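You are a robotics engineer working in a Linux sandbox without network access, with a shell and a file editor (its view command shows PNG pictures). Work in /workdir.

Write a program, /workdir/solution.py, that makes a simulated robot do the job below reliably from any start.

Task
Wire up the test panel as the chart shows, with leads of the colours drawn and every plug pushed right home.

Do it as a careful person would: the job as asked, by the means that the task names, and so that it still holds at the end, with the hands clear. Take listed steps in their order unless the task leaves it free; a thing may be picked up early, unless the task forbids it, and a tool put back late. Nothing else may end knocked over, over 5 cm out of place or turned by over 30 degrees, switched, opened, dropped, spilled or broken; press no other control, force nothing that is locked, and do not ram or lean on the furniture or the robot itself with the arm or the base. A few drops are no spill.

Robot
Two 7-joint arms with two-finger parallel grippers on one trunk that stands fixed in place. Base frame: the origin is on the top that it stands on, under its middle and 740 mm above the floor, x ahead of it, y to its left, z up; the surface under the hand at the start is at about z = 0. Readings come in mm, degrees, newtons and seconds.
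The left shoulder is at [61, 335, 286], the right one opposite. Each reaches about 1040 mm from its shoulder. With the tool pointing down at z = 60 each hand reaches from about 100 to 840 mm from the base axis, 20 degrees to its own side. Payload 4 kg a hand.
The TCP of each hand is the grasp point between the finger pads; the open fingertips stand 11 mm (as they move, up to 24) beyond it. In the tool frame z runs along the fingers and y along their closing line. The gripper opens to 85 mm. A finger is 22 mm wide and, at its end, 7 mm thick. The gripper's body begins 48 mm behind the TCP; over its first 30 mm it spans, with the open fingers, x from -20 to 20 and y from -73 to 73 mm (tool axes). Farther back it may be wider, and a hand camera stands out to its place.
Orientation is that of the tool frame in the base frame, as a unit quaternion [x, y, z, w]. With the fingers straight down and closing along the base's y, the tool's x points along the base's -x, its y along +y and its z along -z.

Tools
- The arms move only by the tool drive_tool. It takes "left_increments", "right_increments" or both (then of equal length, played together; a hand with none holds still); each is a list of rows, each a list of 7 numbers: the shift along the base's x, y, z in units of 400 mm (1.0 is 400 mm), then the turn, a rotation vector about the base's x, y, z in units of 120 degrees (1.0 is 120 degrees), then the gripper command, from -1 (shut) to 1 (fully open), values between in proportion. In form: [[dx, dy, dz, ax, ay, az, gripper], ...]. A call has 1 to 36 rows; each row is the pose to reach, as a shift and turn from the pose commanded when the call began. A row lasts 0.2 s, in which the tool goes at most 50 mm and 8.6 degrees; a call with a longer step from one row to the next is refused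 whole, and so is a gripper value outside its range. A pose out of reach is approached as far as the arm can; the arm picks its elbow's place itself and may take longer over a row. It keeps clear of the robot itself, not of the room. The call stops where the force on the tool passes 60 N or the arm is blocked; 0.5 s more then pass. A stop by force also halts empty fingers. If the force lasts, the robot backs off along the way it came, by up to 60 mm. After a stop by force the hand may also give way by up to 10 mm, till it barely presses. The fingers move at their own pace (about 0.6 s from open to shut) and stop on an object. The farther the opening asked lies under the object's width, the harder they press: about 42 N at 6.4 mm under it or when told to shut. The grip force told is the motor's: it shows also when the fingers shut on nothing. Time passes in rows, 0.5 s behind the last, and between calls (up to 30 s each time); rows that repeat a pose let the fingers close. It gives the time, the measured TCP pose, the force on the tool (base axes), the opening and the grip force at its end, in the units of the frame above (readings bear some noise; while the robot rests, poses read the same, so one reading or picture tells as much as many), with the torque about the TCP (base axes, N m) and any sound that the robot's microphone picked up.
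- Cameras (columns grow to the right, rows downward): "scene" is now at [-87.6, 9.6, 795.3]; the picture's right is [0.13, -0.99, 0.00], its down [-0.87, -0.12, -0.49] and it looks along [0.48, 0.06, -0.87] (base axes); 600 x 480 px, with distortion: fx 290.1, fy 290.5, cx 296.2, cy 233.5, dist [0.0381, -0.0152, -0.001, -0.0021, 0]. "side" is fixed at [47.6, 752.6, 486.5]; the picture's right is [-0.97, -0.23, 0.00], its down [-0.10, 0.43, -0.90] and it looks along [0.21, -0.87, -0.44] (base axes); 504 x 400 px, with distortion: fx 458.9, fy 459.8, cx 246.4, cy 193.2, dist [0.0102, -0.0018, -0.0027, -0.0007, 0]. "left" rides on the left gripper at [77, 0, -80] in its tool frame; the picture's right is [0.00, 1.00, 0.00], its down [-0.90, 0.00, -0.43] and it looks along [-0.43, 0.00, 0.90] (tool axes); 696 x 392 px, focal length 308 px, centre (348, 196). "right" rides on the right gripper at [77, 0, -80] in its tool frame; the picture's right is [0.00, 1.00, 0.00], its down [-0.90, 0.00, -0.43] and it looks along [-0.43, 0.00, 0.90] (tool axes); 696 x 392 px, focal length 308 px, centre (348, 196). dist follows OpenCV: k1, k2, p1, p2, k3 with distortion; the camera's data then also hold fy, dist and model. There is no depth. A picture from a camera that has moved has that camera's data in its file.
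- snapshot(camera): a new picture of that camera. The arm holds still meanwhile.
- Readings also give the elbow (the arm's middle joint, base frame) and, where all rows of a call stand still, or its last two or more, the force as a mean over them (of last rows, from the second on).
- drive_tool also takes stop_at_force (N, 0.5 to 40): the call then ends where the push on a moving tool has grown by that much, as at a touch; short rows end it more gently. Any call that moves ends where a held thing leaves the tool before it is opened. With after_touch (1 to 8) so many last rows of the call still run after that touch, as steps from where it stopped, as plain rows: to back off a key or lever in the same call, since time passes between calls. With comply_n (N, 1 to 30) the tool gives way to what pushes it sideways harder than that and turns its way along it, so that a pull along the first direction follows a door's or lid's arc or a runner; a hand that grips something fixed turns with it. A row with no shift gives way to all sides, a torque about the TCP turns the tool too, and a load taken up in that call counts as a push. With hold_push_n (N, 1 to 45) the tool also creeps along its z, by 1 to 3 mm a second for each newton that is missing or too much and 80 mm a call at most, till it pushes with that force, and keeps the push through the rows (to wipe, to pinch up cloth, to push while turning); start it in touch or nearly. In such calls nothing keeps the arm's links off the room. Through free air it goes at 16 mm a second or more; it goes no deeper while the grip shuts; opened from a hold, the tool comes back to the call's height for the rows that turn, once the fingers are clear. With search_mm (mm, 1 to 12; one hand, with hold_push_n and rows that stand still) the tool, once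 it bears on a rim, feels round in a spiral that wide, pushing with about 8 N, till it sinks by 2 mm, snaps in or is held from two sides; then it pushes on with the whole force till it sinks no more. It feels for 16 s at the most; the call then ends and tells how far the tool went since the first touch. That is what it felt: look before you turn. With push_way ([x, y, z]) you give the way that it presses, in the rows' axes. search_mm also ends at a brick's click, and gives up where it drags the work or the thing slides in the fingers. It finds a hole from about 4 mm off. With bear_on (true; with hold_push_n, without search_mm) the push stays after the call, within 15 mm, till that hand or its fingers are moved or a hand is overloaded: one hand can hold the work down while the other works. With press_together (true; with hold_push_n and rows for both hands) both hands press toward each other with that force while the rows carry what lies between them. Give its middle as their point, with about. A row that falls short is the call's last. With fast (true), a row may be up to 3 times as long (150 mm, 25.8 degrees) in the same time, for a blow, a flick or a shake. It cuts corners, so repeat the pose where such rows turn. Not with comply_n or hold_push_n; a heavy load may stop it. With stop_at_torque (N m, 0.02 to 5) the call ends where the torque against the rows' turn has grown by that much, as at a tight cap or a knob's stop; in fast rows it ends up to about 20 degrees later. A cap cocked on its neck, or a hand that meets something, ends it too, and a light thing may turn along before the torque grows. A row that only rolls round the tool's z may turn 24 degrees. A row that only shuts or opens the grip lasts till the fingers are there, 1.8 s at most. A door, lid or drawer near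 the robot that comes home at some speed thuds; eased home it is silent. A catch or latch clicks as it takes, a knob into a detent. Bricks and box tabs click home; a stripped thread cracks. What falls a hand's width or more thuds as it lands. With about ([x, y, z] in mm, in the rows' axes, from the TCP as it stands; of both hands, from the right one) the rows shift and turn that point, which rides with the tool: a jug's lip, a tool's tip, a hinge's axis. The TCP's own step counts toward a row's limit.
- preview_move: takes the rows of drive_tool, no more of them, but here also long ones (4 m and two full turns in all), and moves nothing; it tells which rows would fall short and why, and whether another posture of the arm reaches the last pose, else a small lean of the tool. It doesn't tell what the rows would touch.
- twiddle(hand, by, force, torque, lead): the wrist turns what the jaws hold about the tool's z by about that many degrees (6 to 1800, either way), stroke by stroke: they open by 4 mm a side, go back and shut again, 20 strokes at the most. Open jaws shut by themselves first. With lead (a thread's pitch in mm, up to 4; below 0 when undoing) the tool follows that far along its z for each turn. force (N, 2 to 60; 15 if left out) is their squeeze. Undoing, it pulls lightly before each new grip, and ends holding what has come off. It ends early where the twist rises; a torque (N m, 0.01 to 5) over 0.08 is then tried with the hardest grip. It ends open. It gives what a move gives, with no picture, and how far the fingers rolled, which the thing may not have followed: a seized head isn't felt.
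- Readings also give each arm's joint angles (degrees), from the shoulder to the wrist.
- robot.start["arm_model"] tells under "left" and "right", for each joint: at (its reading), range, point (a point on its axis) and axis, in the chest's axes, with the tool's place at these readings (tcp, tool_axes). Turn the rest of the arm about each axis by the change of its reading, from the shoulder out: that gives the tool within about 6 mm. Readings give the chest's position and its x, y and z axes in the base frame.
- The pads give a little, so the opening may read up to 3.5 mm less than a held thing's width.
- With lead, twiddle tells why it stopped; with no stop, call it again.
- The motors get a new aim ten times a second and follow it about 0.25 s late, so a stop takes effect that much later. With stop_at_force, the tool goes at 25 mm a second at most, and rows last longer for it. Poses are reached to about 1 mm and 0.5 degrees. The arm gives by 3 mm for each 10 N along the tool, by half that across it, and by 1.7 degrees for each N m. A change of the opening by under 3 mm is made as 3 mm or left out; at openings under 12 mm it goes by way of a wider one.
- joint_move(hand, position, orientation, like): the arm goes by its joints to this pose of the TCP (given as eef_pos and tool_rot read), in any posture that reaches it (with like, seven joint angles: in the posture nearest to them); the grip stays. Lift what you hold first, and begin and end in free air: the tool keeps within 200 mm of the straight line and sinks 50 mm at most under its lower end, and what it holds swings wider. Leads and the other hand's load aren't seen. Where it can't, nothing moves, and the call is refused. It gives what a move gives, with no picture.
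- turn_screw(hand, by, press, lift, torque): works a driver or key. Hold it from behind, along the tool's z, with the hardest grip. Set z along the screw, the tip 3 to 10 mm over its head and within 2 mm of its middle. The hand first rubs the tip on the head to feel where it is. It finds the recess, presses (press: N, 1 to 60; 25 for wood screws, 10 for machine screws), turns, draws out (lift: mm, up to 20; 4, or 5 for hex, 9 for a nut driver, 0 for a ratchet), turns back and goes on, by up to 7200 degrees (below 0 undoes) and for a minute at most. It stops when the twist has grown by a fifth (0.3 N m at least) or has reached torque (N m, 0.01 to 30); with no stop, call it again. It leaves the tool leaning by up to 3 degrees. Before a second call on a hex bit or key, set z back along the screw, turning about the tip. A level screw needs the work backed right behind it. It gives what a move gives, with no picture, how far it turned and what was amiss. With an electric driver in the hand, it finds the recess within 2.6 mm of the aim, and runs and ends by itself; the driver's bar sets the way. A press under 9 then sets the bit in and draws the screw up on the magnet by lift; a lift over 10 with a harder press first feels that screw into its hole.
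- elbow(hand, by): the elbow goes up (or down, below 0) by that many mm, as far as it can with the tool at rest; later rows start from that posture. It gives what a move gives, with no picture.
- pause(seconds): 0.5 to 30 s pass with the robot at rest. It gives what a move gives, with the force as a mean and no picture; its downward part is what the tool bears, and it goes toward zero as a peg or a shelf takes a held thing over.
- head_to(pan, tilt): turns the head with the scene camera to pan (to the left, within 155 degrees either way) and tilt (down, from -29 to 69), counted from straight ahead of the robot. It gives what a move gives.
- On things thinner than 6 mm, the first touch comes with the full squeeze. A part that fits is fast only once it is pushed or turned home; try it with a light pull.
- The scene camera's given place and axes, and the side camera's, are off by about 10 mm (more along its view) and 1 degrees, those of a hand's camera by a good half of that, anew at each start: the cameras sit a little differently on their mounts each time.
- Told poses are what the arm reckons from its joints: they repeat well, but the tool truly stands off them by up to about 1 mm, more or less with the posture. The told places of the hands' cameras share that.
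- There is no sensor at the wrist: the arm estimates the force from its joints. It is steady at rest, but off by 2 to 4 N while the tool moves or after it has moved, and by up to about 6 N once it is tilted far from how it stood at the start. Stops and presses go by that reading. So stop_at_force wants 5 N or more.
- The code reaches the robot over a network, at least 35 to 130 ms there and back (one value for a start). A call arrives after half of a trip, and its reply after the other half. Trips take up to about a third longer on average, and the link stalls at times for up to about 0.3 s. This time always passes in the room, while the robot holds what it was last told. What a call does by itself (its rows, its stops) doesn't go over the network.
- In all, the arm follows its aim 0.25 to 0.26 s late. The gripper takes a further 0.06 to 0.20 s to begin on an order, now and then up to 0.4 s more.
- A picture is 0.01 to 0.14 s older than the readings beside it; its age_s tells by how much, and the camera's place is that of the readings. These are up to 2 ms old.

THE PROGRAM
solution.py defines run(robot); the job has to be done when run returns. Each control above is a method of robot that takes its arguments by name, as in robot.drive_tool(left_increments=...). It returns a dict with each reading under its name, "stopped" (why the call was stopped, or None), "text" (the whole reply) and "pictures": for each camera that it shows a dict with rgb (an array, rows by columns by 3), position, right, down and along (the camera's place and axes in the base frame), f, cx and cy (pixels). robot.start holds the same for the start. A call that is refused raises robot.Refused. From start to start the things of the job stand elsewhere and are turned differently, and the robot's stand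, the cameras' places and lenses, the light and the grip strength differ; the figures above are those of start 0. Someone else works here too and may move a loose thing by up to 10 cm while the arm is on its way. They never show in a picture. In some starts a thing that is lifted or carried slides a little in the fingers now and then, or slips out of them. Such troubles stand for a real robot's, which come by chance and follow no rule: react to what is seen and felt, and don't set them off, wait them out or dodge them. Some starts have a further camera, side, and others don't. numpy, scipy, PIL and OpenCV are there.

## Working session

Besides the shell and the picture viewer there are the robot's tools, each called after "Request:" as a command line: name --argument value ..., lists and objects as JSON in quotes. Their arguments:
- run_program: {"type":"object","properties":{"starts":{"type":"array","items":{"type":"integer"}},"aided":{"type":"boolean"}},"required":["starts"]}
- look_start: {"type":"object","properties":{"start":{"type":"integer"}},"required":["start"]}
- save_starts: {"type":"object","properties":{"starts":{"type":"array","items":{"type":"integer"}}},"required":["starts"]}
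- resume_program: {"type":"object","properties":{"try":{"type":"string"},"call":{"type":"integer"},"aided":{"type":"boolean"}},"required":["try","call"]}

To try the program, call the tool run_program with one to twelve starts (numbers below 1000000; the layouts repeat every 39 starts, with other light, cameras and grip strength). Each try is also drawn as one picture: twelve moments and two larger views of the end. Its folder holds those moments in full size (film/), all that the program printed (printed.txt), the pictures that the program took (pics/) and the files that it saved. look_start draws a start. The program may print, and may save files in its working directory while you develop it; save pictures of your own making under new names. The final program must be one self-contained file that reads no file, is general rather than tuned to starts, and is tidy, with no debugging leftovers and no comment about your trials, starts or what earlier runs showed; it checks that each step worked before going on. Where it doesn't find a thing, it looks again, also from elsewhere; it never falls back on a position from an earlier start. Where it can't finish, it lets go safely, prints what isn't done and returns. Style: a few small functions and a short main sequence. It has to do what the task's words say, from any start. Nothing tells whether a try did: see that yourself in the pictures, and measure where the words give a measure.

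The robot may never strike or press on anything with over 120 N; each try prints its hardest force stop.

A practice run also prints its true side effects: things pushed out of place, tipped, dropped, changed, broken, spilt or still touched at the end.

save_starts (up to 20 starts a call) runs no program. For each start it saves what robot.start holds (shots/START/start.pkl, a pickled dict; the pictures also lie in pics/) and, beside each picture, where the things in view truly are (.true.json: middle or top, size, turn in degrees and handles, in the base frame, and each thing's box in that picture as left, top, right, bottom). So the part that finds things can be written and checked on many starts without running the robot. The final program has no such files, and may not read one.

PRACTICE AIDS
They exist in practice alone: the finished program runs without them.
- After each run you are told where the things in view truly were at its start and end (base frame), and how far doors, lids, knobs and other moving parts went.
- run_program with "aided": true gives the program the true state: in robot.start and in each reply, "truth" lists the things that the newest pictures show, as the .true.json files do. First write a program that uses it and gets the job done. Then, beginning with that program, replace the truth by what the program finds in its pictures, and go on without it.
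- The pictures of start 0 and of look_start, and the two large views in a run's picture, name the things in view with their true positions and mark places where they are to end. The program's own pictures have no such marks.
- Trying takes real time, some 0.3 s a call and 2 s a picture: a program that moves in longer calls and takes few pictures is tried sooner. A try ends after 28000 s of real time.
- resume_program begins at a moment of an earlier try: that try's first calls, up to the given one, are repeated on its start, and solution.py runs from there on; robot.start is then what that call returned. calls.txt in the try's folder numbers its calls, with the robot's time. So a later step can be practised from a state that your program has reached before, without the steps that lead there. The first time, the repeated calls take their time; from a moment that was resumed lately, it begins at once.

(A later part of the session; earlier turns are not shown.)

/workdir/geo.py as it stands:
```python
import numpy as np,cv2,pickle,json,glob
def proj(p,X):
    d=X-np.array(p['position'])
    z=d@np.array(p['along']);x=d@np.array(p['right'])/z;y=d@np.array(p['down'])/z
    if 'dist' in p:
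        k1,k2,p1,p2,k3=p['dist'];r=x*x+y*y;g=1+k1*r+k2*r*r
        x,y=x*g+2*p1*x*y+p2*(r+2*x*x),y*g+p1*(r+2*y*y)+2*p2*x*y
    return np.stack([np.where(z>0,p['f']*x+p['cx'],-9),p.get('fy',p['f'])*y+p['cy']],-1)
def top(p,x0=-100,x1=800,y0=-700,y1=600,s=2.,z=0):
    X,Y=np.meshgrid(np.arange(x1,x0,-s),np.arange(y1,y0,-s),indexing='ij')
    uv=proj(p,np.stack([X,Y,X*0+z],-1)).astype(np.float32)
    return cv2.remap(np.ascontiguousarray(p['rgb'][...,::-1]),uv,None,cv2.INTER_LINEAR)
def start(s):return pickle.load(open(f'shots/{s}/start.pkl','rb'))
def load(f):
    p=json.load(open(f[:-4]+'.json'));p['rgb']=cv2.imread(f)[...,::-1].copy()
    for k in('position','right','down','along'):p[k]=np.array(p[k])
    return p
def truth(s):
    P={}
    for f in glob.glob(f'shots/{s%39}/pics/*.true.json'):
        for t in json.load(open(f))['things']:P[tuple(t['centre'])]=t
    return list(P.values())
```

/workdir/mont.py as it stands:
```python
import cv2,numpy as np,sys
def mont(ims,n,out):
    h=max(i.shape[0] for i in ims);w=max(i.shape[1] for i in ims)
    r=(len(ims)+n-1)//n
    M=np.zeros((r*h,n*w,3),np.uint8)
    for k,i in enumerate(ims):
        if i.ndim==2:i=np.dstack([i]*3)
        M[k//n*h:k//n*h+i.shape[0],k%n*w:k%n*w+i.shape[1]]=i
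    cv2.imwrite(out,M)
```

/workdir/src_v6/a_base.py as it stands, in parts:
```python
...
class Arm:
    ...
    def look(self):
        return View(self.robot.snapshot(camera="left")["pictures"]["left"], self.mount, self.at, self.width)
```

Request:
run_program --starts '[264,242,256,272,273,263,249,247,275,300,311,318]'

```text
start 264: the program ran to its end; ended at 1053 s after 609 calls; force stops 0; side effects: none; picture: runs/029_start264/film.png
truly, at the start (base frame, mm): red patch lead middle [162.0, 224.0, 3.0]; red banana plug middle [224.0, 305.0, 6.0], turned -54.0 degrees; red banana plug middle [258.0, 258.0, 6.0], turned -54.0 degrees; red patch lead middle [81.0, -127.0, 4.0]; red banana plug middle [178.0, -80.0, 6.0], turned -79.0 degrees; red banana plug middle [176.0, -135.0, 6.0], turned -74.0 degrees; yellow patch lead middle [198.0, -347.0, 3.0]; yellow banana plug middle [299.0, -328.0, 6.0], turned -96.0 degrees; yellow banana plug middle [294.0, -386.0, 6.0], turned -96.0 degrees; yellow patch lead middle [141.0, -9.0, 3.0]; yellow banana plug middle [236.0, 30.0, 6.0], turned -84.0 degrees; yellow banana plug middle [242.0, -27.0, 6.0], turned -84.0 degrees; blue patch lead middle [51.0, 116.0, 3.0]; blue banana plug middle [151.0, 138.0, 6.0], turned -94.0 degrees; blue banana plug middle [147.0, 80.0, 6.0], turned -94.0 degrees; black patch lead middle [110.0, -195.0, 4.0]
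truly, at the end (base frame, mm): red patch lead middle [170.0, 124.0, 18.0]; red banana plug middle [263.0, 158.0, 42.0], turned -90.0 degrees; red banana plug middle [263.0, 82.0, 42.0], turned -90.0 degrees; red patch lead middle [171.0, 61.0, 21.0]; red banana plug middle [263.0, 122.0, 42.0], turned -90.0 degrees; red banana plug middle [263.0, 6.0, 42.0], turned -90.0 degrees; yellow patch lead middle [182.0, -85.0, 24.0]; yellow banana plug middle [263.0, -146.0, 42.0], turned -90.0 degrees; yellow banana plug middle [263.0, -30.0, 42.0], turned -90.0 degrees; yellow patch lead middle [169.0, -214.0, 22.0]; yellow banana plug middle [263.0, -182.0, 42.0], turned -90.0 degrees; yellow banana plug middle [263.0, -258.0, 42.0], turned -90.0 degrees; blue patch lead middle [171.0, -158.0, 29.0]; blue banana plug middle [263.0, -106.0, 42.0], turned 90.0 degrees; blue banana plug middle [263.0, -222.0, 42.0], turned 90.0 degrees; black patch lead middle [170.0, -14.0, 21.0]
Trying again: the arm did not get through: out of reach.
Trying again: a yellow plug had to be drawn clear first.

start 242: the program ran to its end; ended at 886 s after 538 calls; force stops 0; side effects: none; picture: runs/029_start242/film.png
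truly, at the start (base frame, mm): red patch lead middle [371.0, 344.0, 3.0]; red banana plug middle [468.0, 311.0, 6.0], turned -125.0 degrees; red banana plug middle [435.0, 264.0, 6.0], turned -125.0 degrees; red patch lead middle [216.0, -128.0, 3.0]; red banana plug middle [305.0, -77.0, 6.0], turned -77.0 degrees; red banana plug middle [318.0, -133.0, 6.0], turned -77.0 degrees; yellow patch lead middle [301.0, -328.0, 3.0]; yellow banana plug middle [402.0, -348.0, 6.0], turned -118.0 degrees; yellow banana plug middle [375.0, -400.0, 6.0], turned -118.0 degrees; yellow patch lead middle [250.0, 6.0, 3.0]; yellow banana plug middle [350.0, 30.0, 6.0], turned -93.0 degrees; yellow banana plug middle [347.0, -28.0, 6.0], turned -93.0 degrees; blue patch lead middle [268.0, 132.0, 3.0]; blue banana plug middle [364.0, 169.0, 6.0], turned -85.0 degrees; blue banana plug middle [369.0, 111.0, 6.0], turned -85.0 degrees; black patch lead middle [293.0, -170.0, 3.0]
truly, at the end (base frame, mm): red patch lead middle [319.0, 120.0, 20.0]; red banana plug middle [413.0, 158.0, 42.0], turned -90.0 degrees; red banana plug middle [413.0, 82.0, 42.0], turned -90.0 degrees; red patch lead middle [320.0, 64.0, 22.0]; red banana plug middle [413.0, 122.0, 42.0], turned -90.0 degrees; red banana plug middle [413.0, 6.0, 42.0], turned -90.0 degrees; yellow patch lead middle [321.0, -88.0, 20.0]; yellow banana plug middle [413.0, -30.0, 42.0], turned -90.0 degrees; yellow banana plug middle [413.0, -146.0, 42.0], turned -90.0 degrees; yellow patch lead middle [319.0, -212.0, 27.0]; yellow banana plug middle [413.0, -182.0, 42.0], turned 91.0 degrees; yellow banana plug middle [413.0, -258.0, 42.0], turned -89.0 degrees; blue patch lead middle [320.0, -164.0, 23.0]; blue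 banana plug middle [413.0, -106.0, 42.0], turned -90.0 degrees; blue banana plug middle [413.0, -222.0, 42.0], turned -90.0 degrees; black patch lead middle [321.0, -22.0, 23.0]

start 256: the program ran to its end; ended at 925 s after 540 calls; force stops 0; side effects: none; picture: runs/029_start256/film.png
truly, at the start (base frame, mm): red patch lead middle [326.0, 206.0, 3.0]; red banana plug middle [421.0, 245.0, 6.0], turned -84.0 degrees; red banana plug middle [427.0, 187.0, 6.0], turned -84.0 degrees; red patch lead middle [223.0, -128.0, 3.0]; red banana plug middle [326.0, -136.0, 6.0], turned -111.0 degrees; red banana plug middle [305.0, -190.0, 6.0], turned -111.0 degrees; yellow patch lead middle [269.0, -438.0, 3.0]; yellow banana plug middle [359.0, -389.0, 6.0], turned -78.0 degrees; yellow banana plug middle [372.0, -446.0, 6.0], turned -78.0 degrees; yellow patch lead middle [231.0, -17.0, 3.0]; yellow banana plug middle [334.0, -19.0, 6.0], turned -108.0 degrees; yellow banana plug middle [317.0, -74.0, 6.0], turned -108.0 degrees; blue patch lead middle [186.0, 91.0, 3.0]; blue banana plug middle [288.0, 80.0, 6.0], turned -112.0 degrees; blue banana plug middle [266.0, 27.0, 6.0], turned -112.0 degrees; black patch lead middle [267.0, -301.0, 3.0]
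truly, at the end (base frame, mm): red patch lead middle [319.0, 71.0, 20.0]; red banana plug middle [413.0, 108.0, 42.0], turned -90.0 degrees; red banana plug middle [413.0, 32.0, 42.0], turned -90.0 degrees; red patch lead middle [321.0, 14.0, 21.0]; red banana plug middle [413.0, 72.0, 42.0], turned -90.0 degrees; red banana plug middle [413.0, -44.0, 42.0], turned -90.0 degrees; yellow patch lead middle [320.0, -137.0, 22.0]; yellow banana plug middle [413.0, -80.0, 42.0], turned -90.0 degrees; yellow banana plug middle [413.0, -196.0, 42.0], turned -90.0 degrees; yellow patch lead middle [319.0, -262.0, 28.0]; yellow banana plug middle [413.0, -232.0, 42.0], turned 90.0 degrees; yellow banana plug middle [413.0, -308.0, 42.0], turned -85.0 degrees; blue patch lead middle [321.0, -210.0, 26.0]; blue banana plug middle [413.0, -156.0, 42.0], turned 90.0 degrees; blue banana plug middle [413.0, -272.0, 42.0], turned -89.0 degrees; black patch lead middle [321.0, -61.0, 21.0]

start 272: the program ran to its end; ended at 875 s after 527 calls; force stops 0; side effects: none; picture: runs/029_start272/film.png
truly, at the start (base frame, mm): red patch lead middle [184.0, 377.0, 3.0]; red banana plug middle [286.0, 369.0, 6.0], turned -111.0 degrees; red banana plug middle [265.0, 314.0, 6.0], turned -111.0 degrees; red patch lead middle [199.0, -9.0, 3.0]; red banana plug middle [295.0, 29.0, 6.0], turned -85.0 degrees; red banana plug middle [300.0, -29.0, 6.0], turned -85.0 degrees; yellow patch lead middle [262.0, -248.0, 3.0]; yellow banana plug middle [357.0, -210.0, 6.0], turned -85.0 degrees; yellow banana plug middle [362.0, -268.0, 6.0], turned -85.0 degrees; yellow patch lead middle [243.0, 134.0, 6.0]; yellow banana plug middle [346.0, 133.0, 6.0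], turned -111.0 degrees; yellow banana plug middle [325.0, 79.0, 6.0], turned -111.0 degrees; blue patch lead middle [146.0, 107.0, 3.0]; blue banana plug middle [232.0, 163.0, 6.0], turned -73.0 degrees; blue banana plug middle [249.0, 108.0, 6.0], turned -73.0 degrees; black patch lead middle [145.0, -140.0, 3.0]
truly, at the end (base frame, mm): red patch lead middle [269.0, 226.0, 20.0]; red banana plug middle [363.0, 258.0, 42.0], turned -90.0 degrees; red banana plug middle [363.0, 182.0, 42.0], turned -90.0 degrees; red patch lead middle [270.0, 163.0, 21.0]; red banana plug middle [363.0, 222.0, 42.0], turned -90.0 degrees; red banana plug middle [363.0, 106.0, 42.0], turned -90.0 degrees; yellow patch lead middle [268.0, -118.0, 21.0]; yellow banana plug middle [363.0, -82.0, 42.0], turned -90.0 degrees; yellow banana plug middle [363.0, -158.0, 42.0], turned -90.0 degrees; yellow patch lead middle [272.0, 12.0, 32.0]; yellow banana plug middle [363.0, 70.0, 42.0], turned 90.0 degrees; yellow banana plug middle [363.0, -46.0, 42.0], turned -90.0 degrees; blue patch lead middle [271.0, -61.0, 20.0]; blue banana plug middle [363.0, -6.0, 42.0], turned -90.0 degrees; blue banana plug middle [363.0, -122.0, 42.0], turned -90.0 degrees; black patch lead middle [270.0, 87.0, 22.0]

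start 273: the program ran to its end; ended at 933 s after 558 calls; force stops 0; side effects: none; picture: runs/029_start273/film.png
truly, at the start (base frame, mm): red patch lead middle [149.0, 247.0, 4.0]; red banana plug middle [235.0, 303.0, 6.0], turned -73.0 degrees; red banana plug middle [252.0, 246.0, 6.0], turned -75.0 degrees; red patch lead middle [209.0, -42.0, 3.0]; red banana plug middle [307.0, -11.0, 6.0], turned -89.0 degrees; red banana plug middle [308.0, -69.0, 6.0], turned -89.0 degrees; yellow patch lead middle [235.0, -260.0, 3.0]; yellow banana plug middle [336.0, -278.0, 6.0], turned -116.0 degrees; yellow banana plug middle [311.0, -330.0, 6.0], turned -116.0 degrees; yellow patch lead middle [197.0, 87.0, 3.0]; yellow banana plug middle [298.0, 106.0, 6.0], turned -96.0 degrees; yellow banana plug middle [292.0, 49.0, 6.0], turned -96.0 degrees; blue patch lead middle [223.0, 242.0, 3.0]; blue banana plug middle [323.0, 220.0, 6.0], turned -120.0 degrees; blue banana plug middle [295.0, 169.0, 6.0], turned -119.0 degrees; black patch lead middle [155.0, -143.0, 3.0]
truly, at the end (base frame, mm): red patch lead middle [278.0, 174.0, 23.0]; red banana plug middle [363.0, 132.0, 42.0], turned -90.0 degrees; red banana plug middle [363.0, 208.0, 42.0], turned -90.0 degrees; red patch lead middle [271.0, 114.0, 21.0]; red banana plug middle [363.0, 172.0, 42.0], turned -90.0 degrees; red banana plug middle [363.0, 56.0, 42.0], turned -90.0 degrees; yellow patch lead middle [270.0, -35.0, 22.0]; yellow banana plug middle [363.0, 20.0, 42.0], turned -90.0 degrees; yellow banana plug middle [363.0, -96.0, 42.0], turned -90.0 degrees; yellow patch lead middle [268.0, -162.0, 28.0]; yellow banana plug middle [363.0, -132.0, 42.0], turned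 90.0 degrees; yellow banana plug middle [363.0, -208.0, 42.0], turned -87.0 degrees; blue patch lead middle [271.0, -110.0, 26.0]; blue banana plug middle [363.0, -56.0, 42.0], turned 90.0 degrees; blue banana plug middle [363.0, -172.0, 42.0], turned -89.0 degrees; black patch lead middle [270.0, 39.0, 21.0]
Trying again: the fingers did not close on the red plug.

start 263: the program ran to its end; ended at 936 s after 556 calls; force stops 0; side effects: none; picture: runs/029_start263/film.png
truly, at the start (base frame, mm): red patch lead middle [207.0, 197.0, 3.0]; red banana plug middle [302.0, 235.0, 6.0], turned -84.0 degrees; red banana plug middle [308.0, 178.0, 6.0], turned -84.0 degrees; red patch lead middle [246.0, -101.0, 3.0]; red banana plug middle [348.0, -94.0, 6.0], turned -102.0 degrees; red banana plug middle [336.0, -150.0, 6.0], turned -102.0 degrees; yellow patch lead middle [331.0, -350.0, 3.0]; yellow banana plug middle [433.0, -336.0, 6.0], turned -98.0 degrees; yellow banana plug middle [424.0, -393.0, 6.0], turned -98.0 degrees; yellow patch lead middle [209.0, 10.0, 3.0]; yellow banana plug middle [311.0, 21.0, 6.0], turned -100.0 degrees; yellow banana plug middle [301.0, -36.0, 6.0], turned -100.0 degrees; blue patch lead middle [275.0, 94.0, 3.0]; blue banana plug middle [371.0, 131.0, 6.0], turned -85.0 degrees; blue banana plug middle [376.0, 73.0, 6.0], turned -85.0 degrees; black patch lead middle [265.0, -227.0, 3.0]
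truly, at the end (base frame, mm): red patch lead middle [319.0, 121.0, 20.0]; red banana plug middle [413.0, 158.0, 42.0], turned -90.0 degrees; red banana plug middle [413.0, 82.0, 42.0], turned -90.0 degrees; red patch lead middle [320.0, 65.0, 21.0]; red banana plug middle [413.0, 122.0, 42.0], turned -90.0 degrees; red banana plug middle [413.0, 6.0, 42.0], turned -90.0 degrees; yellow patch lead middle [331.0, -75.0, 23.0]; yellow banana plug middle [413.0, -146.0, 42.0], turned -90.0 degrees; yellow banana plug middle [413.0, -30.0, 42.0], turned -90.0 degrees; yellow patch lead middle [318.0, -212.0, 28.0]; yellow banana plug middle [413.0, -182.0, 42.0], turned 90.0 degrees; yellow banana plug middle [413.0, -258.0, 42.0], turned -87.0 degrees; blue patch lead middle [321.0, -158.0, 27.0]; blue banana plug middle [413.0, -106.0, 42.0], turned 90.0 degrees; blue banana plug middle [413.0, -222.0, 42.0], turned -87.0 degrees; black patch lead middle [324.0, -31.0, 24.0]

start 249: the program ran to its end; ended at 922 s after 538 calls; force stops 0; side effects: none; picture: runs/029_start249/film.png
truly, at the start (base frame, mm): red patch lead middle [317.0, 200.0, 3.0]; red banana plug middle [403.0, 256.0, 6.0], turned -73.0 degrees; red banana plug middle [420.0, 201.0, 6.0], turned -73.0 degrees; red patch lead middle [227.0, -158.0, 3.0]; red banana plug middle [322.0, -117.0, 6.0], turned -83.0 degrees; red banana plug middle [329.0, -174.0, 6.0], turned -83.0 degrees; yellow patch lead middle [204.0, -429.0, 3.0]; yellow banana plug middle [286.0, -367.0, 6.0], turned -70.0 degrees; yellow banana plug middle [306.0, -421.0, 6.0], turned -70.0 degrees; yellow patch lead middle [271.0, -46.0, 3.0]; yellow banana plug middle [366.0, -7.0, 6.0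], turned -84.0 degrees; yellow banana plug middle [372.0, -64.0, 6.0], turned -84.0 degrees; blue patch lead middle [247.0, 29.0, 3.0]; blue banana plug middle [326.0, 95.0, 6.0], turned -67.0 degrees; blue banana plug middle [349.0, 42.0, 6.0], turned -67.0 degrees; black patch lead middle [220.0, -242.0, 3.0]
truly, at the end (base frame, mm): red patch lead middle [319.0, 71.0, 20.0]; red banana plug middle [413.0, 108.0, 42.0], turned -90.0 degrees; red banana plug middle [413.0, 32.0, 42.0], turned -90.0 degrees; red patch lead middle [320.0, 14.0, 21.0]; red banana plug middle [413.0, 72.0, 42.0], turned -90.0 degrees; red banana plug middle [413.0, -44.0, 42.0], turned -90.0 degrees; yellow patch lead middle [320.0, -137.0, 22.0]; yellow banana plug middle [413.0, -80.0, 42.0], turned -90.0 degrees; yellow banana plug middle [413.0, -196.0, 42.0], turned -90.0 degrees; yellow patch lead middle [319.0, -262.0, 29.0]; yellow banana plug middle [413.0, -232.0, 42.0], turned 90.0 degrees; yellow banana plug middle [413.0, -308.0, 42.0], turned -87.0 degrees; blue patch lead middle [321.0, -208.0, 27.0]; blue banana plug middle [413.0, -156.0, 42.0], turned 90.0 degrees; blue banana plug middle [413.0, -272.0, 42.0], turned -89.0 degrees; black patch lead middle [321.0, -61.0, 21.0]

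start 247: the program ran to its end; ended at 873 s after 536 calls; force stops 0; side effects: none; picture: runs/029_start247/film.png
truly, at the start (base frame, mm): red patch lead middle [258.0, 273.0, 3.0]; red banana plug middle [339.0, 337.0, 6.0], turned -68.0 degrees; red banana plug middle [360.0, 283.0, 6.0], turned -68.0 degrees; red patch lead middle [177.0, -56.0, 3.0]; red banana plug middle [267.0, -8.0, 6.0], turned -78.0 degrees; red banana plug middle [279.0, -64.0, 6.0], turned -78.0 degrees; yellow patch lead middle [175.0, -253.0, 4.0]; yellow banana plug middle [273.0, -282.0, 6.0], turned -121.0 degrees; yellow banana plug middle [244.0, -329.0, 6.0], turned -126.0 degrees; yellow patch lead middle [139.0, 58.0, 3.0]; yellow banana plug middle [231.0, 104.0, 6.0], turned -80.0 degrees; yellow banana plug middle [241.0, 47.0, 6.0], turned -80.0 degrees; blue patch lead middle [125.0, 209.0, 3.0]; blue banana plug middle [226.0, 226.0, 6.0], turned -97.0 degrees; blue banana plug middle [219.0, 168.0, 6.0], turned -97.0 degrees; black patch lead middle [157.0, -183.0, 3.0]
truly, at the end (base frame, mm): red patch lead middle [221.0, 114.0, 21.0]; red banana plug middle [313.0, 172.0, 42.0], turned -90.0 degrees; red banana plug middle [313.0, 56.0, 42.0], turned -90.0 degrees; red patch lead middle [219.0, 169.0, 20.0]; red banana plug middle [313.0, 208.0, 42.0], turned -90.0 degrees; red banana plug middle [313.0, 132.0, 42.0], turned -90.0 degrees; yellow patch lead middle [221.0, -37.0, 21.0]; yellow banana plug middle [313.0, 20.0, 42.0], turned -90.0 degrees; yellow banana plug middle [313.0, -96.0, 42.0], turned -90.0 degrees; yellow patch lead middle [219.0, -162.0, 31.0]; yellow banana plug middle [313.0, -132.0, 42.0], turned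 90.0 degrees; yellow banana plug middle [313.0, -208.0, 42.0], turned -121.0 degrees; blue patch lead middle [220.0, -114.0, 22.0]; blue banana plug middle [313.0, -56.0, 42.0], turned -90.0 degrees; blue banana plug middle [313.0, -172.0, 42.0], turned -90.0 degrees; black patch lead middle [221.0, 37.0, 21.0]
Trying again: a plug was not brought to its place: stopped in row 12 (left hand): the held thing left the tool; the commanded pose is now the measured one.

start 275: the program ran to its end; ended at 978 s after 567 calls; force stops 0; side effects: none; picture: runs/029_start275/film.png
truly, at the start (base frame, mm): red patch lead middle [220.0, 283.0, 3.0]; red banana plug middle [299.0, 349.0, 6.0], turned -66.0 degrees; red banana plug middle [322.0, 296.0, 6.0], turned -66.0 degrees; red patch lead middle [169.0, -82.0, 3.0]; red banana plug middle [252.0, -22.0, 6.0], turned -71.0 degrees; red banana plug middle [271.0, -77.0, 6.0], turned -71.0 degrees; yellow patch lead middle [191.0, -240.0, 3.0]; yellow banana plug middle [293.0, -258.0, 6.0], turned -116.0 degrees; yellow banana plug middle [267.0, -310.0, 6.0], turned -116.0 degrees; yellow patch lead middle [160.0, 19.0, 3.0]; yellow banana plug middle [245.0, 77.0, 6.0], turned -72.0 degrees; yellow banana plug middle [263.0, 22.0, 6.0], turned -72.0 degrees; blue patch lead middle [139.0, 195.0, 3.0]; blue banana plug middle [237.0, 226.0, 6.0], turned -89.0 degrees; blue banana plug middle [238.0, 168.0, 6.0], turned -89.0 degrees; black patch lead middle [184.0, -156.0, 3.0]
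truly, at the end (base frame, mm): red patch lead middle [219.0, 170.0, 20.0]; red banana plug middle [313.0, 208.0, 42.0], turned -90.0 degrees; red banana plug middle [313.0, 132.0, 42.0], turned -90.0 degrees; red patch lead middle [224.0, 113.0, 18.0]; red banana plug middle [313.0, 172.0, 42.0], turned -90.0 degrees; red banana plug middle [313.0, 56.0, 42.0], turned -90.0 degrees; yellow patch lead middle [220.0, -40.0, 21.0]; yellow banana plug middle [313.0, 20.0, 42.0], turned -90.0 degrees; yellow banana plug middle [313.0, -96.0, 42.0], turned -90.0 degrees; yellow patch lead middle [219.0, -162.0, 28.0]; yellow banana plug middle [313.0, -132.0, 42.0], turned 90.0 degrees; yellow banana plug middle [313.0, -208.0, 42.0], turned -91.0 degrees; blue patch lead middle [221.0, -108.0, 22.0]; blue banana plug middle [313.0, -56.0, 42.0], turned -90.0 degrees; blue banana plug middle [313.0, -172.0, 42.0], turned -90.0 degrees; black patch lead middle [221.0, 38.0, 20.0]

start 300: the program ran to its end; ended at 907 s after 542 calls; force stops 0; side effects: none; picture: runs/029_start300/film.png
truly, at the start (base frame, mm): red patch lead middle [225.0, 252.0, 3.0]; red banana plug middle [328.0, 254.0, 6.0], turned -105.0 degrees; red banana plug middle [313.0, 198.0, 6.0], turned -105.0 degrees; red patch lead middle [221.0, -102.0, 5.0]; red banana plug middle [321.0, -85.0, 6.0], turned -94.0 degrees; red banana plug middle [318.0, -134.0, 6.0], turned -98.0 degrees; yellow patch lead middle [271.0, -276.0, 3.0]; yellow banana plug middle [372.0, -293.0, 6.0], turned -116.0 degrees; yellow banana plug middle [347.0, -345.0, 6.0], turned -116.0 degrees; yellow patch lead middle [260.0, -48.0, 3.0]; yellow banana plug middle [343.0, 16.0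, 6.0], turned -69.0 degrees; yellow banana plug middle [361.0, -40.0, 6.0], turned -67.0 degrees; blue patch lead middle [226.0, 80.0, 3.0]; blue banana plug middle [302.0, 150.0, 6.0], turned -64.0 degrees; blue banana plug middle [327.0, 97.0, 6.0], turned -64.0 degrees; black patch lead middle [226.0, -153.0, 3.0]
truly, at the end (base frame, mm): red patch lead middle [319.0, 121.0, 20.0]; red banana plug middle [413.0, 158.0, 42.0], turned -90.0 degrees; red banana plug middle [413.0, 82.0, 42.0], turned -90.0 degrees; red patch lead middle [320.0, 64.0, 21.0]; red banana plug middle [413.0, 122.0, 42.0], turned -90.0 degrees; red banana plug middle [413.0, 6.0, 42.0], turned -90.0 degrees; yellow patch lead middle [320.0, -88.0, 22.0]; yellow banana plug middle [413.0, -30.0, 42.0], turned -90.0 degrees; yellow banana plug middle [413.0, -146.0, 42.0], turned -90.0 degrees; yellow patch lead middle [319.0, -213.0, 29.0]; yellow banana plug middle [413.0, -182.0, 42.0], turned 90.0 degrees; yellow banana plug middle [413.0, -258.0, 42.0], turned -87.0 degrees; blue patch lead middle [321.0, -158.0, 23.0]; blue banana plug middle [413.0, -106.0, 42.0], turned -89.0 degrees; blue banana plug middle [413.0, -221.0, 42.0], turned -91.0 degrees; black patch lead middle [321.0, -10.0, 21.0]

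start 311: the program ran to its end; ended at 1981 s after 1275 calls; force stops 0; side effects: none; picture: runs/029_start311/film.png
truly, at the start (base frame, mm): red patch lead middle [184.0, 377.0, 3.0]; red banana plug middle [286.0, 369.0, 6.0], turned -111.0 degrees; red banana plug middle [265.0, 314.0, 6.0], turned -111.0 degrees; red patch lead middle [199.0, -9.0, 3.0]; red banana plug middle [295.0, 29.0, 6.0], turned -85.0 degrees; red banana plug middle [300.0, -29.0, 6.0], turned -85.0 degrees; yellow patch lead middle [262.0, -248.0, 3.0]; yellow banana plug middle [357.0, -210.0, 6.0], turned -85.0 degrees; yellow banana plug middle [362.0, -268.0, 6.0], turned -85.0 degrees; yellow patch lead middle [243.0, 134.0, 6.0]; yellow banana plug middle [346.0, 133.0, 6.0], turned -111.0 degrees; yellow banana plug middle [325.0, 79.0, 6.0], turned -111.0 degrees; blue patch lead middle [146.0, 107.0, 3.0]; blue banana plug middle [232.0, 163.0, 6.0], turned -73.0 degrees; blue banana plug middle [249.0, 108.0, 6.0], turned -73.0 degrees; black patch lead middle [145.0, -140.0, 3.0]
truly, at the end (base frame, mm): red patch lead middle [268.0, 221.0, 22.0]; red banana plug middle [363.0, 258.0, 42.0], turned -90.0 degrees; red banana plug middle [363.0, 182.0, 42.0], turned -90.0 degrees; red patch lead middle [270.0, 164.0, 22.0]; red banana plug middle [363.0, 222.0, 42.0], turned -90.0 degrees; red banana plug middle [363.0, 106.0, 42.0], turned -90.0 degrees; yellow patch lead middle [271.0, -121.0, 18.0]; yellow banana plug middle [363.0, -82.0, 42.0], turned -90.0 degrees; yellow banana plug middle [363.0, -158.0, 42.0], turned -90.0 degrees; yellow patch lead middle [337.0, 19.0, 45.0]; yellow banana plug middle [363.0, -46.0, 42.0],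 turned -90.0 degrees; yellow banana plug middle [363.0, 70.0, 42.0], turned -90.0 degrees; blue patch lead middle [334.0, -79.0, 38.0]; blue banana plug middle [363.0, -122.0, 42.0], turned -90.0 degrees; blue banana plug middle [363.0, -6.0, 42.0], turned -90.0 degrees; black patch lead middle [292.0, 66.0, 50.0]
ong as the tool got.
Trying again: a plug was not brought to its place: stopped in row 5 (left hand): the force on the tool changed by as much as was asked; the commanded pose now lies on the row's line, as far along as the tool got.
Trying again: a plug was not brought to its place: stopped in row 9 (left hand): the force on the tool changed by as much as was asked; the commanded pose now lies on the row's line, as far along as the tool got.
Trying again: a plug was not brought to its place: stopped in row 5 (left hand): the force on the tool changed by as much as was asked; the commanded pose now lies on the row's line, as far along as the tool got.
Trying again: a plug was not brought to its place: stopped in row 5 (left hand): the force on the tool changed by as much as was asked; the commanded pose now lies on the row's line, as far along as the tool got.
Trying again: a plug was not brought to its place: stopped in row 5 (left hand): the held thing left the tool; the commanded pose is now the measured one.
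Trying again: a plug was not brought to its place: stopped in row 5 (left hand): the force on the tool changed by as much as was asked; the commanded pose now lies on the row's line, as far along as the tool got.
Trying again: a plug was not brought to its place: stopped in row 5 (left hand): the held thing left the tool; the commanded pose is now the measured one.
Trying again: a plug was not brought to its place: stopped in row 4 (left hand): the held thing left the tool; the commanded pose is now the measured one.
Trying again: a plug was not brought to its place: stopped in row 4 (left hand): the held thing left the tool; the commanded pose is now the measured one.
Trying again: a plug was not brought to its place: stopped in row 3 (left hand): the held thing left the tool; the commanded pose is now the measured one.
Trying again: a plug was not brought to its place: stopped in row 6 (left hand): the force on the tool changed by as much as was asked; the commanded pose now lies on the row's line, as far along as the tool got.
Trying again: a plug was not brought to its place: stopped in row 5 (left hand): the force on the tool changed by as much as was asked; the commanded pose now lies on the row's line, as far along as the tool got.
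Trying again: a plug was not brought to its place: stopped in row 5 (left hand): the force on the tool changed by as much as was asked; the commanded pose now lies on the row's line, as far along as the tool got.

start 318: the program ran to its end; ended at 926 s after 534 calls; force stops 0; side effects: none; picture: runs/029_start318/film.png
truly, at the start (base frame, mm): red patch lead middle [304.0, 408.0, 3.0]; red banana plug middle [403.0, 381.0, 6.0], turned -122.0 degrees; red banana plug middle [372.0, 331.0, 6.0], turned -122.0 degrees; red patch lead middle [282.0, -70.0, 3.0]; red banana plug middle [351.0, 6.0, 6.0], turned -59.0 degrees; red banana plug middle [381.0, -43.0, 6.0], turned -59.0 degrees; yellow patch lead middle [253.0, -309.0, 3.0]; yellow banana plug middle [336.0, -248.0, 6.0], turned -70.0 degrees; yellow banana plug middle [355.0, -303.0, 6.0], turned -70.0 degrees; yellow patch lead middle [260.0, 137.0, 3.0]; yellow banana plug middle [363.0, 133.0, 6.0], turned -110.0 degrees; yellow banana plug middle [344.0, 78.0, 6.0], turned -109.0 degrees; blue patch lead middle [183.0, 192.0, 4.0]; blue banana plug middle [276.0, 239.0, 6.0], turned -79.0 degrees; blue banana plug middle [284.0, 178.0, 6.0], turned -81.0 degrees; black patch lead middle [193.0, -118.0, 3.0]
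truly, at the end (base frame, mm): red patch lead middle [319.0, 221.0, 20.0]; red banana plug middle [413.0, 258.0, 42.0], turned -90.0 degrees; red banana plug middle [413.0, 182.0, 42.0], turned -90.0 degrees; red patch lead middle [321.0, 165.0, 21.0]; red banana plug middle [413.0, 222.0, 42.0], turned -90.0 degrees; red banana plug middle [413.0, 106.0, 42.0], turned -90.0 degrees; yellow patch lead middle [320.0, 11.0, 23.0]; yellow banana plug middle [413.0, 70.0, 42.0], turned -90.0 degrees; yellow banana plug middle [413.0, -46.0, 42.0], turned -90.0 degrees; yellow patch lead middle [318.0, -113.0, 28.0]; yellow banana plug middle [413.0, -82.0, 42.0], turned 90.0 degrees; yellow banana plug middle [413.0, -158.0, 42.0], turned -90.0 degrees; blue patch lead middle [321.0, -60.0, 26.0]; blue banana plug middle [413.0, -6.0, 42.0], turned 90.0 degrees; blue banana plug middle [413.0, -122.0, 42.0], turned -88.0 degrees; black patch lead middle [321.0, 89.0, 21.0]
```

View /workdir/runs/029_start311/film.png

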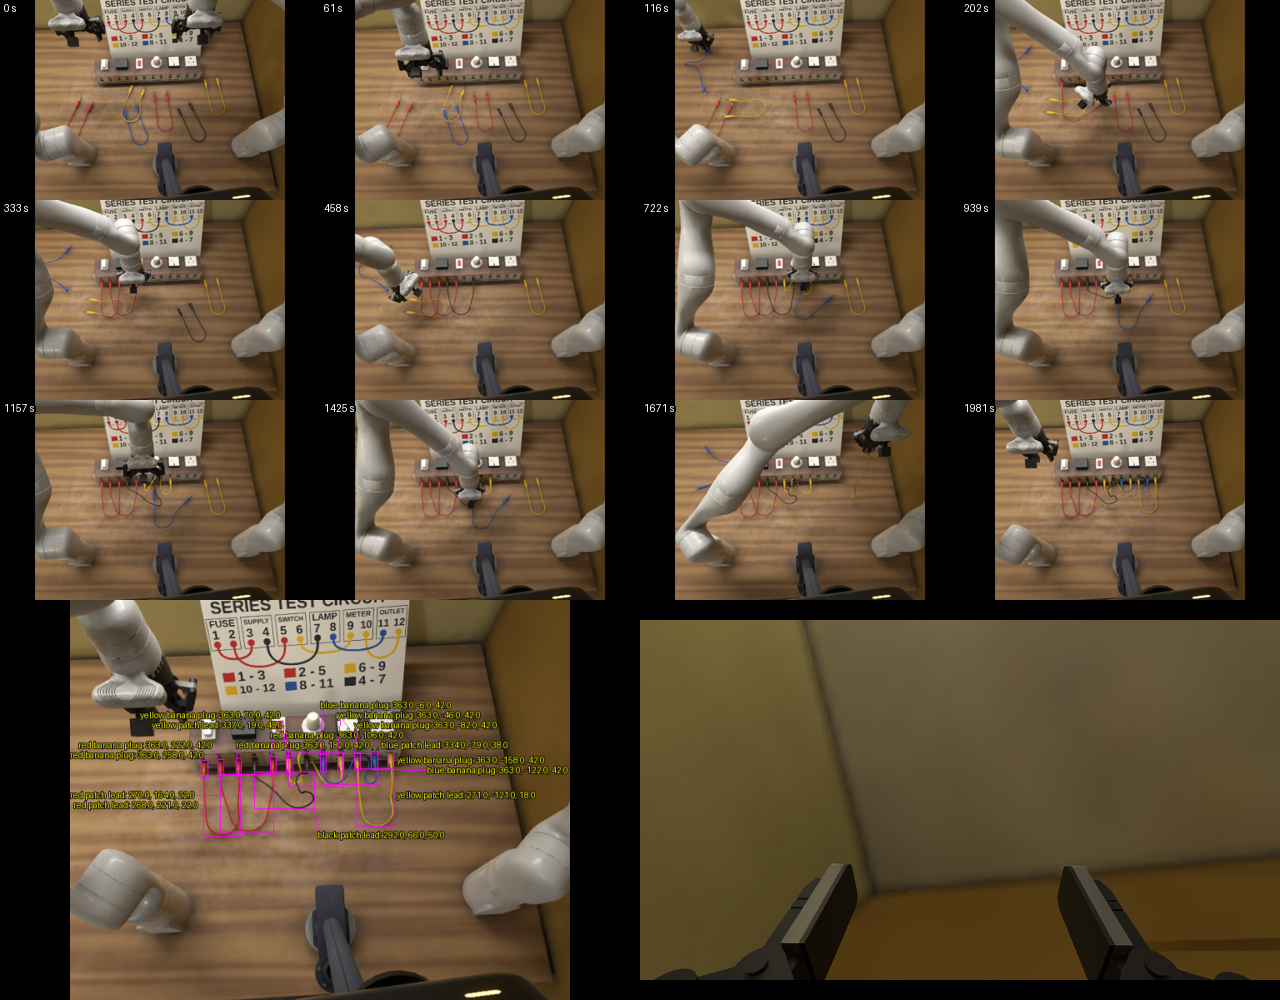

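```bash
cd /workdir; cut -c1-150 runs/029_start311/printed.txt | cat -n; ls runs/029_start311; head -5 runs/029_start311/calls.txt | cut -c1-300; cat sv.py; cat src/z_debug.py
```

```text
     1	Trying again: the blue plug does not go home in socket 8.
     2	Trying again: a plug was not brought to its place: stopped in row 9 (left hand): the force on the tool changed by as much as was asked; the commanded 
     3	Trying again: a plug was not brought to its place: stopped in row 5 (left hand): the force on the tool changed by as much as was asked; the commanded 
     4	Trying again: a plug was not brought to its place: stopped in row 9 (left hand): the force on the tool changed by as much as was asked; the commanded 
     5	Trying again: a plug was not brought to its place: stopped in row 5 (left hand): the force on the tool changed by as much as was asked; the commanded 
     6	Trying again: a plug was not brought to its place: stopped in row 5 (left hand): the force on the tool changed by as much as was asked; the commanded 
     7	Trying again: a plug was not brought to its place: stopped in row 5 (left hand): the held thing left the tool; the commanded pose is now the measured 
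     8	Trying again: a plug was not brought to its place: stopped in row 5 (left hand): the force on the tool changed by as much as was asked; the commanded 
     9	Trying again: a plug was not brought to its place: stopped in row 5 (left hand): the held thing left the tool; the commanded pose is now the measured 
    10	Trying again: a plug was not brought to its place: stopped in row 4 (left hand): the held thing left the tool; the commanded pose is now the measured 
    11	Trying again: a plug was not brought to its place: stopped in row 4 (left hand): the held thing left the tool; the commanded pose is now the measured 
    12	Trying again: a plug was not brought to its place: stopped in row 3 (left hand): the held thing left the tool; the commanded pose is now the measured 
    13	Trying again: a plug was not brought to its place: stopped in row 6 (left hand): the force on the tool changed by as much as was asked; the commanded 
    14	Trying again: a plug was not brought to its place: stopped in row 5 (left hand): the force on the tool changed by as much as was asked; the commanded 
    15	Trying again: a plug was not brought to its place: stopped in row 5 (left hand): the force on the tool changed by as much as was asked; the commanded 
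calls.txt
film
film.png
pics
printed.txt
solution.py
1 5.7 s joint_move
2 6.5 s drive_tool
3 8.4 s drive_tool
4 24.2 s joint_move
5 27.0 s drive_tool
exec(open('dev.py').read())
ims=[]
for a in sys.argv[2:]:
    run,n=a.split('/');v=rv(run,int(n))
    im=np.ascontiguousarray((255*(v.rgb[::-1,::-1,::-1]/255)**.7).astype(np.uint8))
    cv2.putText(im,a,(3,14),0,.5,(0,255,255));ims.append(im)
mont(ims,int(sys.argv[1]),'v/m.png')


# ---- dev logging
import json as _json, time as _time, traceback as _tb
_DROP = 0
_SEED = 0
_S = dict(n=0, t=0, d=0, log=None)
def _f(x):
    if isinstance(x, (Held, Grasp)): return '(' + ' '.join(_f(y) for y in x) + ')'
    if isinstance(x, np.ndarray): return '[' + ' '.join('%.1f' % v for v in x) + ']' if x.ndim == 1 and len(x) < 9 else '#'
    if isinstance(x, (list, tuple)): return '(' + ' '.join(_f(y) for y in x) + ')' if len(x) < 8 else '#'
    if isinstance(x, (float, np.floating)): return '%.2f' % x
    if isinstance(x, Panel): return 'P' + _f(np.r_[x.origin[:2], x.yaw])
    if isinstance(x, View): return 'v%s' % x.picture.get('n')
    if isinstance(x, (Bench, Arm, Survey)) or callable(x): return ''
    return str(x)
def _log(*a):
    with open('log.txt', 'a') as f: f.write('%d %.0fs %s%s\n' % (_S['n'], _S['t'], ' ' * _S['d'], ' '.join(map(_f, a))))
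def _wrap(name):
    fn = globals()[name]
    def w(*a, **k):
        n = _S['n']
        if name in _OUTER: _log('>' + name, *a)
        _S['d'] += 1
        try: r = fn(*a, **k)
        except Exception as e:
            _S['d'] -= 1
            if not hasattr(e, 'seen'):
                e.seen = 1; _log('!!', name, repr(e))
            raise
        _S['d'] -= 1
        if name not in _OUTER or r is not None: _log('=' + name, *([] if name in _OUTER else a), '->', r)
        return r
    globals()[name] = w
_OUTER = 'park plug_first_end plug_second_end pick_up trail_lead lay_down enter_socket let_go pull_out grip_seated draw_clear'.split()
for _n in _OUTER + 'adjust chart_links fit_plug roomiest socket_shift push_home seat_gap grasp_on_cord'.split(): _wrap(_n)
_RIGHT = 0
if _RIGHT:
    _cl = choose_lead
    def choose_lead(survey, colour):
        p = _cl(survey, colour)
        return min((e for e in survey.plugs(colour) + [p] if apart(e, p) < 100), key=lambda e: e[1] + effort(survey, colour, e))
_look = Arm.look
def _look2(self):
    v = _look(self); v.picture['n'] = _S['n']
    with open('views.txt', 'a') as f: f.write(_json.dumps([_S['n'], v.hand.tolist(), v.opening, list(self.mount)]) + '\n')
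    return v
Arm.look = _look2
_add = Survey.add
def _add2(self, *st):
    k = {c: len(v) for c, v in self.sightings.items()}
    _add(self, *st); _log('survey', *['%s(%d %d %d %d)' % (c[:3], *self.bench.panel.local(p[:3])[:2], p[3], 100 * s) for c in k for p, s in self.sightings[c][k[c]:] if s > .4])
    return self
Survey.add = _add2
class _Proxy:
    def __init__(s, r): s.r = r; s.start = r.start; s.Refused = r.Refused
    def __getattr__(s, name):
        def call(**k):
            rows = k.get('left_increments', [])
            drop = len(rows) > 8 and rows[0][6] == -1 and _S.get('w', 0) > 6 and _S['rng'].random() < _DROP
            if drop:
                i = _S['rng'].integers(3, min(len(rows), 27)); k['left_increments'] = rows[:i] + [rows[i - 1][:6] + [-.5]] * 4 + [rows[i - 1]] * 4
            r = getattr(s.r, name)(**k); _S['n'] += 1; _S['w'] = r.get('left_width', _S.get('w'))
            if drop: r = dict(r, stopped='x' * 28 + 'INJECTED at ' + _f(np.array(r['left_eef_pos'])))
            if 'left_eef_pos' in r:
                _S['t'] = r['t']; turn = Rotation.from_quat(r['left_tool_rot']) * DOWN.inv()
                extra = [l for l in r['text'].split('\n') if not l.startswith(('t:', 'left_', 'right_', 'chest', 'head pan', 'stops so')) and 'joints allow' not in l]
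                with open('moves.txt', 'a') as f:
                    f.write(' '.join(map(_f, [_S['n'], '%.0fs' % r['t'], np.r_[r['left_eef_pos'] - turn.apply([0, 0, GRIP_DEPTH]), turn.as_euler('ZYX', degrees=True) * [1, -1, 1]], 'F', np.array(r['left_ft_force']), 'w', r['left_width'], 'q', *np.round(r['left_joint angles']).astype(int), *extra])) + '\n')
                if r['stopped']: _log('STOP', r['stopped'][28:75], np.array(r['left_ft_force']))
            return r
        return call
_print = print
def print(*a):
    _S['p'] = _S.get('p', 0) + 1
    if _S['p'] < 0 or not a[0].startswith('Try'): _print(a[0][-700:], *a[1:])
_run = run
def run(robot):
    t = _time.process_time(); _S['rng'] = np.random.default_rng(int(abs(sum(robot.start['left_eef_pos'])*10)) + _SEED)
    try: _run(_Proxy(robot))
    except Exception: _log(_tb.format_exc()); print(_tb.format_exc()[-700:])
    print('end', _S['n'], _S['t'], round(_time.process_time() - t))
```

```bash
cd /workdir && ls runs/029_start311/pics | wc -l; ls runs/029_start311/pics | head -8; ls runs/029_start311/pics | grep png | tr '\n' ' ' | cut -c1-3000; echo; awk '$2>540 && $2<800' runs/029_start311/calls.txt | tr '\n' ';' | sed 's/drive_tool/d/g; s/snapshot/SNAP/g' | cut -c1-5000; cat dev.py; ls runs/029_start311/film
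```

```text
502
000_left.json
000_left.png
000_right.json
000_right.png
000_scene.json
000_scene.png
000_side.json
000_side.png
000_left.png 000_right.png 000_scene.png 000_side.png 008_left.png 012_left.png 015_left.png 019_left.png 022_left.png 027_left.png 030_left.png 035_left.png 039_left.png 043_left.png 046_left.png 050_left.png 054_left.png 057_left.png 061_left.png 076_left.png 079_left.png 083_left.png 086_left.png 090_left.png 093_left.png 1010_left.png 1013_left.png 1016_left.png 1019_left.png 101_left.png 1022_left.png 1026_left.png 1029_left.png 1040_left.png 1043_left.png 1046_left.png 1049_left.png 1052_left.png 1063_left.png 1066_left.png 1069_left.png 1073_left.png 1076_left.png 1079_left.png 1090_left.png 1093_left.png 1096_left.png 1099_left.png 1103_left.png 1106_left.png 1113_left.png 1128_left.png 1131_left.png 1134_left.png 1137_left.png 1140_left.png 1144_left.png 1158_left.png 1161_left.png 1164_left.png 1167_left.png 1170_left.png 1173_left.png 1176_left.png 1179_left.png 117_left.png 1183_left.png 1186_left.png 1189_left.png 1192_left.png 1195_left.png 1198_left.png 1201_left.png 1204_left.png 1207_left.png 120_left.png 1210_left.png 1216_left.png 1230_left.png 1234_left.png 1238_left.png 123_left.png 1241_left.png 1253_left.png 1256_left.png 1259_left.png 1263_left.png 1277_left.png 127_left.png 1280_left.png 1283_left.png 1286_left.png 1289_left.png 1292_left.png 1295_left.png 130_left.png 1318_left.png 1321_left.png 1324_left.png 1327_left.png 1330_left.png 1333_left.png 1336_left.png 135_left.png 150_left.png 153_left.png 156_left.png 160_left.png 163_left.png 166_left.png 169_left.png 177_left.png 192_left.png 195_left.png 198_left.png 201_left.png 204_left.png 209_left.png 223_left.png 226_left.png 229_left.png 232_left.png 235_left.png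 239_left.png 242_left.png 249_left.png 263_left.png 266_left.png 269_left.png 273_left.png 276_left.png 280_left.png 295_left.png 298_left.png 301_left.png 304_left.png 308_left.png 311_left.png 325_left.png 328_left.png 332_left.png 343_left.png 346_left.png 349_left.png 361_left.png 364_left.png 367_left.png 370_left.png 375_left.png 389_left.png 392_left.png 396_left.png 399_left.png 402_left.png 406_left.png 420_left.png 423_left.png 426_left.png 429_left.png 432_left.png 435_left.png 438_left.png 441_left.png 449_left.png 470_left.png 488_left.png 495_left.png 505_left.png 508_left.png 511_left.png 515_left.png 536_left.png 558_left.png 565_left.png 575_left.png 578_left.png 581_left.png 585_left.png 606_left.png 628_left.png 635_left.png 645_left.png 648_left.png 651_left.png 655_left.png 675_left.png 698_left.png 705_left.png 714_left.png 717_left.png 720_left.png 729_left.png 732_left.png 735_left.png 738_left.png 741_left.png 752_left.png 755_left.png 758_left.png 761_left.png 765_left.png 774_left.png 777_left.png 780_left.png 783_left.png 786_left.png 797_left.png 801_left.png 804_left.png 807_left.png 810_left.png 821_left.png 824_left.png 827_left.png 830_left.png 833_left.png 845_left.png 848_left.png 851_left.png 854_left.png 857_left.png 868_left.png 871_left.png 874_left.png 877_left.png 8

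312 541.2 s d;313 542.5 s d;314 546.2 s d;315 548.8 s d;316 551.5 s d;317 552.7 s d;318 554.1 s d;319 555.2 s d;320 556.4 s d;321 557.4 s d;322 557.4 s SNAP;323 560.9 s d;324 561.9 s d;325 561.9 s SNAP;326 563.8 s d;327 565.0 s d;328 565.0 s SNAP;329 566.6 s d;330 568.0 s d;331 568.0 s SNAP;332 571.3 s d;333 575.7 s d;334 577.5 s d;335 577.5 s SNAP;336 578.6 s d;337 580.7 s d;338 581.7 s d;339 582.6 s d;340 583.6 s d;341 584.6 s d;342 585.5 s d;343 586.5 s d;344 587.6 s d;345 589.4 s d;346 590.5 s d;347 591.8 s d;348 592.9 s d;349 593.0 s SNAP;350 595.1 s d;351 596.1 s d;352 596.1 s SNAP;353 604.8 s d;354 605.8 s d;355 605.8 s SNAP;356 607.6 s d;357 608.8 s d;358 608.9 s SNAP;359 610.6 s d;360 611.9 s d;361 612.0 s SNAP;362 615.3 s d;363 621.4 s d;364 623.2 s d;365 623.3 s SNAP;366 624.3 s d;367 626.5 s d;368 627.5 s d;369 628.4 s d;370 629.4 s d;371 630.3 s d;372 631.3 s d;373 632.2 s d;374 633.6 s d;375 634.7 s d;376 636.0 s d;377 637.1 s d;378 637.2 s SNAP;379 639.4 s d;380 640.3 s d;381 640.4 s SNAP;382 643.3 s d;383 644.2 s d;384 644.3 s SNAP;385 650.7 s d;386 651.6 s d;387 651.7 s SNAP;388 654.6 s d;389 655.6 s d;390 655.6 s SNAP;391 658.9 s d;392 659.9 s d;393 659.9 s SNAP;394 661.9 s d;395 663.0 s d;396 663.1 s SNAP;397 664.6 s d;398 666.4 s d;399 666.4 s SNAP;400 686.2 s d;401 694.5 s d;402 695.5 s d;403 700.1 s d;404 704.0 s d;405 705.8 s d;406 705.8 s SNAP;407 707.1 s d;408 709.3 s d;409 710.2 s d;410 711.2 s d;411 712.1 s d;412 713.1 s d;413 714.0 s d;414 715.0 s d;415 716.0 s d;416 716.9 s d;417 717.9 s d;418 718.8 s d;419 719.8 s d;420 720.7 s d;421 722.5 s d;422 724.5 s d;423 725.6 s d;424 726.9 s d;425 728.0 s d;426 728.1 s SNAP;427 729.5 s d;428 730.5 s d;429 732.2 s d;430 733.5 s d;431 734.5 s d;432 735.4 s d;433 736.4 s d;434 737.3 s d;435 738.3 s d;436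 739.2 s d;437 740.2 s d;438 741.1 s d;439 742.5 s d;440 743.9 s d;441 745.0 s d;442 746.2 s d;443 747.4 s d;444 747.5 s SNAP;445 748.4 s d;446 749.7 s d;447 750.9 s d;448 752.5 s d;449 753.9 s d;450 759.6 s d;451 759.7 s SNAP;452 762.1 s d;453 763.8 s d;454 766.5 s d;455 767.7 s d;456 769.3 s d;457 770.4 s d;458 771.7 s d;459 772.6 s d;460 772.7 s SNAP;461 774.6 s d;462 775.8 s d;463 775.8 s SNAP;464 777.4 s d;465 778.8 s d;466 778.8 s SNAP;467 782.1 s d;468 784.2 s d;469 786.0 s d;470 786.0 s SNAP;471 787.2 s d;472 789.3 s d;473 790.3 s d;474 791.2 s d;475 792.2 s d;476 793.1 s d;477 794.1 s d;478 795.0 s d;479 796.0 s d;480 797.0 s d;481 797.9 s d;482 798.9 s d;483 799.8 s d;
import glob,json,sys,time
for f in sorted(glob.glob('/workdir/src/[a-y]_*.py')):exec(compile(open(f).read(),f,'exec'))
from geo import load,truth
from mont import mont
np.set_printoptions(precision=2,suppress=True,linewidth=190)
def mkview(f,mount=np.zeros(6),opening=85):
    p=load(f);A=np.stack([p['right'],p['down'],p['along']],1)
    T=Rotation.from_matrix(A@np.array([[0,1,0],[-.9026,0,-.4305],[-.4305,0,.9026]]))
    g=p['position']+T.apply([-76.8,0,80+GRIP_DEPTH])
    return View(p,np.array(mount),np.r_[g,(T*DOWN.inv()).as_euler('ZYX',degrees=True)*[1,-1,1]],opening)
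def drawfit(v,c,p,k=4,half=50):
    px,n,s=edges_near(v,c,p,1.5);o=outline(v,p)[0];m=v.pixels(p[:3]).round()
    A=np.array([[-k,0,k*(m[0]+half)],[0,-k,k*(m[1]+half)]],float)
    im=cv2.warpAffine((255*(v.rgb[...,::-1]/255)**.65).astype(np.uint8),A,(2*half*k,2*half*k),flags=cv2.INTER_CUBIC)
    for a,b,w in zip(o,px,s):
        cv2.circle(im,tuple((A@np.r_[a,1]).round().astype(int).tolist()),1,(255,255,255),-1)
        if w>.3:cv2.circle(im,tuple((A@np.r_[b,1]).round().astype(int).tolist()),1,(0,255,0),-1)
    return im
def rv(run,n):
    d=glob.glob(f'/workdir/runs/{run.replace("_","_start") if "start" not in run else run}')[0]
    i,(k,h,o,m)=[(i,j) for i,j in enumerate(map(json.loads,open(d+'/views.txt'))) if j[0]>=n][0]
    fs=sorted((f for f in glob.glob(d+'/pics/*left.png') if '/000_' not in f),key=lambda f:int(f.split('/')[-1].split('_')[0]))
    return View(load(fs[i]),np.array(m),np.array(h),o)
def rpanel(run):
    import re
    l=[l for l in open(f'/workdir/runs/{run.replace("_","_start") if "start" not in run else run}/log.txt') if '=adjust' in l][-1]
    return Panel(*map(float,re.findall(r'P\[(.*?)\]',l)[-1].split()))
00_0s.png
01_61s.png
02_116s.png
03_202s.png
04_333s.png
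05_458s.png
06_722s.png
07_939s.png
08_1157s.png
09_1425s.png
10_1671s.png
11_1981s.png
```

```bash
cd /workdir && cat > pv.py <<'E'
# pv.py ncols RUN_startN picnumbers...  (pictures by their own numbers)
import sys,cv2,numpy as np
from mont import mont
ims=[]
for n in sys.argv[3:]:
    im=cv2.imread(f'runs/{sys.argv[2]}/pics/{int(n):03d}_left.png')
    im=np.ascontiguousarray((255*(im[::-1,::-1]/255)**.7).astype(np.uint8))
    cv2.putText(im,n,(3,14),0,.5,(0,255,255));ims.append(im)
mont(ims,int(sys.argv[1]),'v/m.png')
E
python pv.py 2 029_start311 375 389 392 406 420 426 441 449
```

```text
(no output)
```

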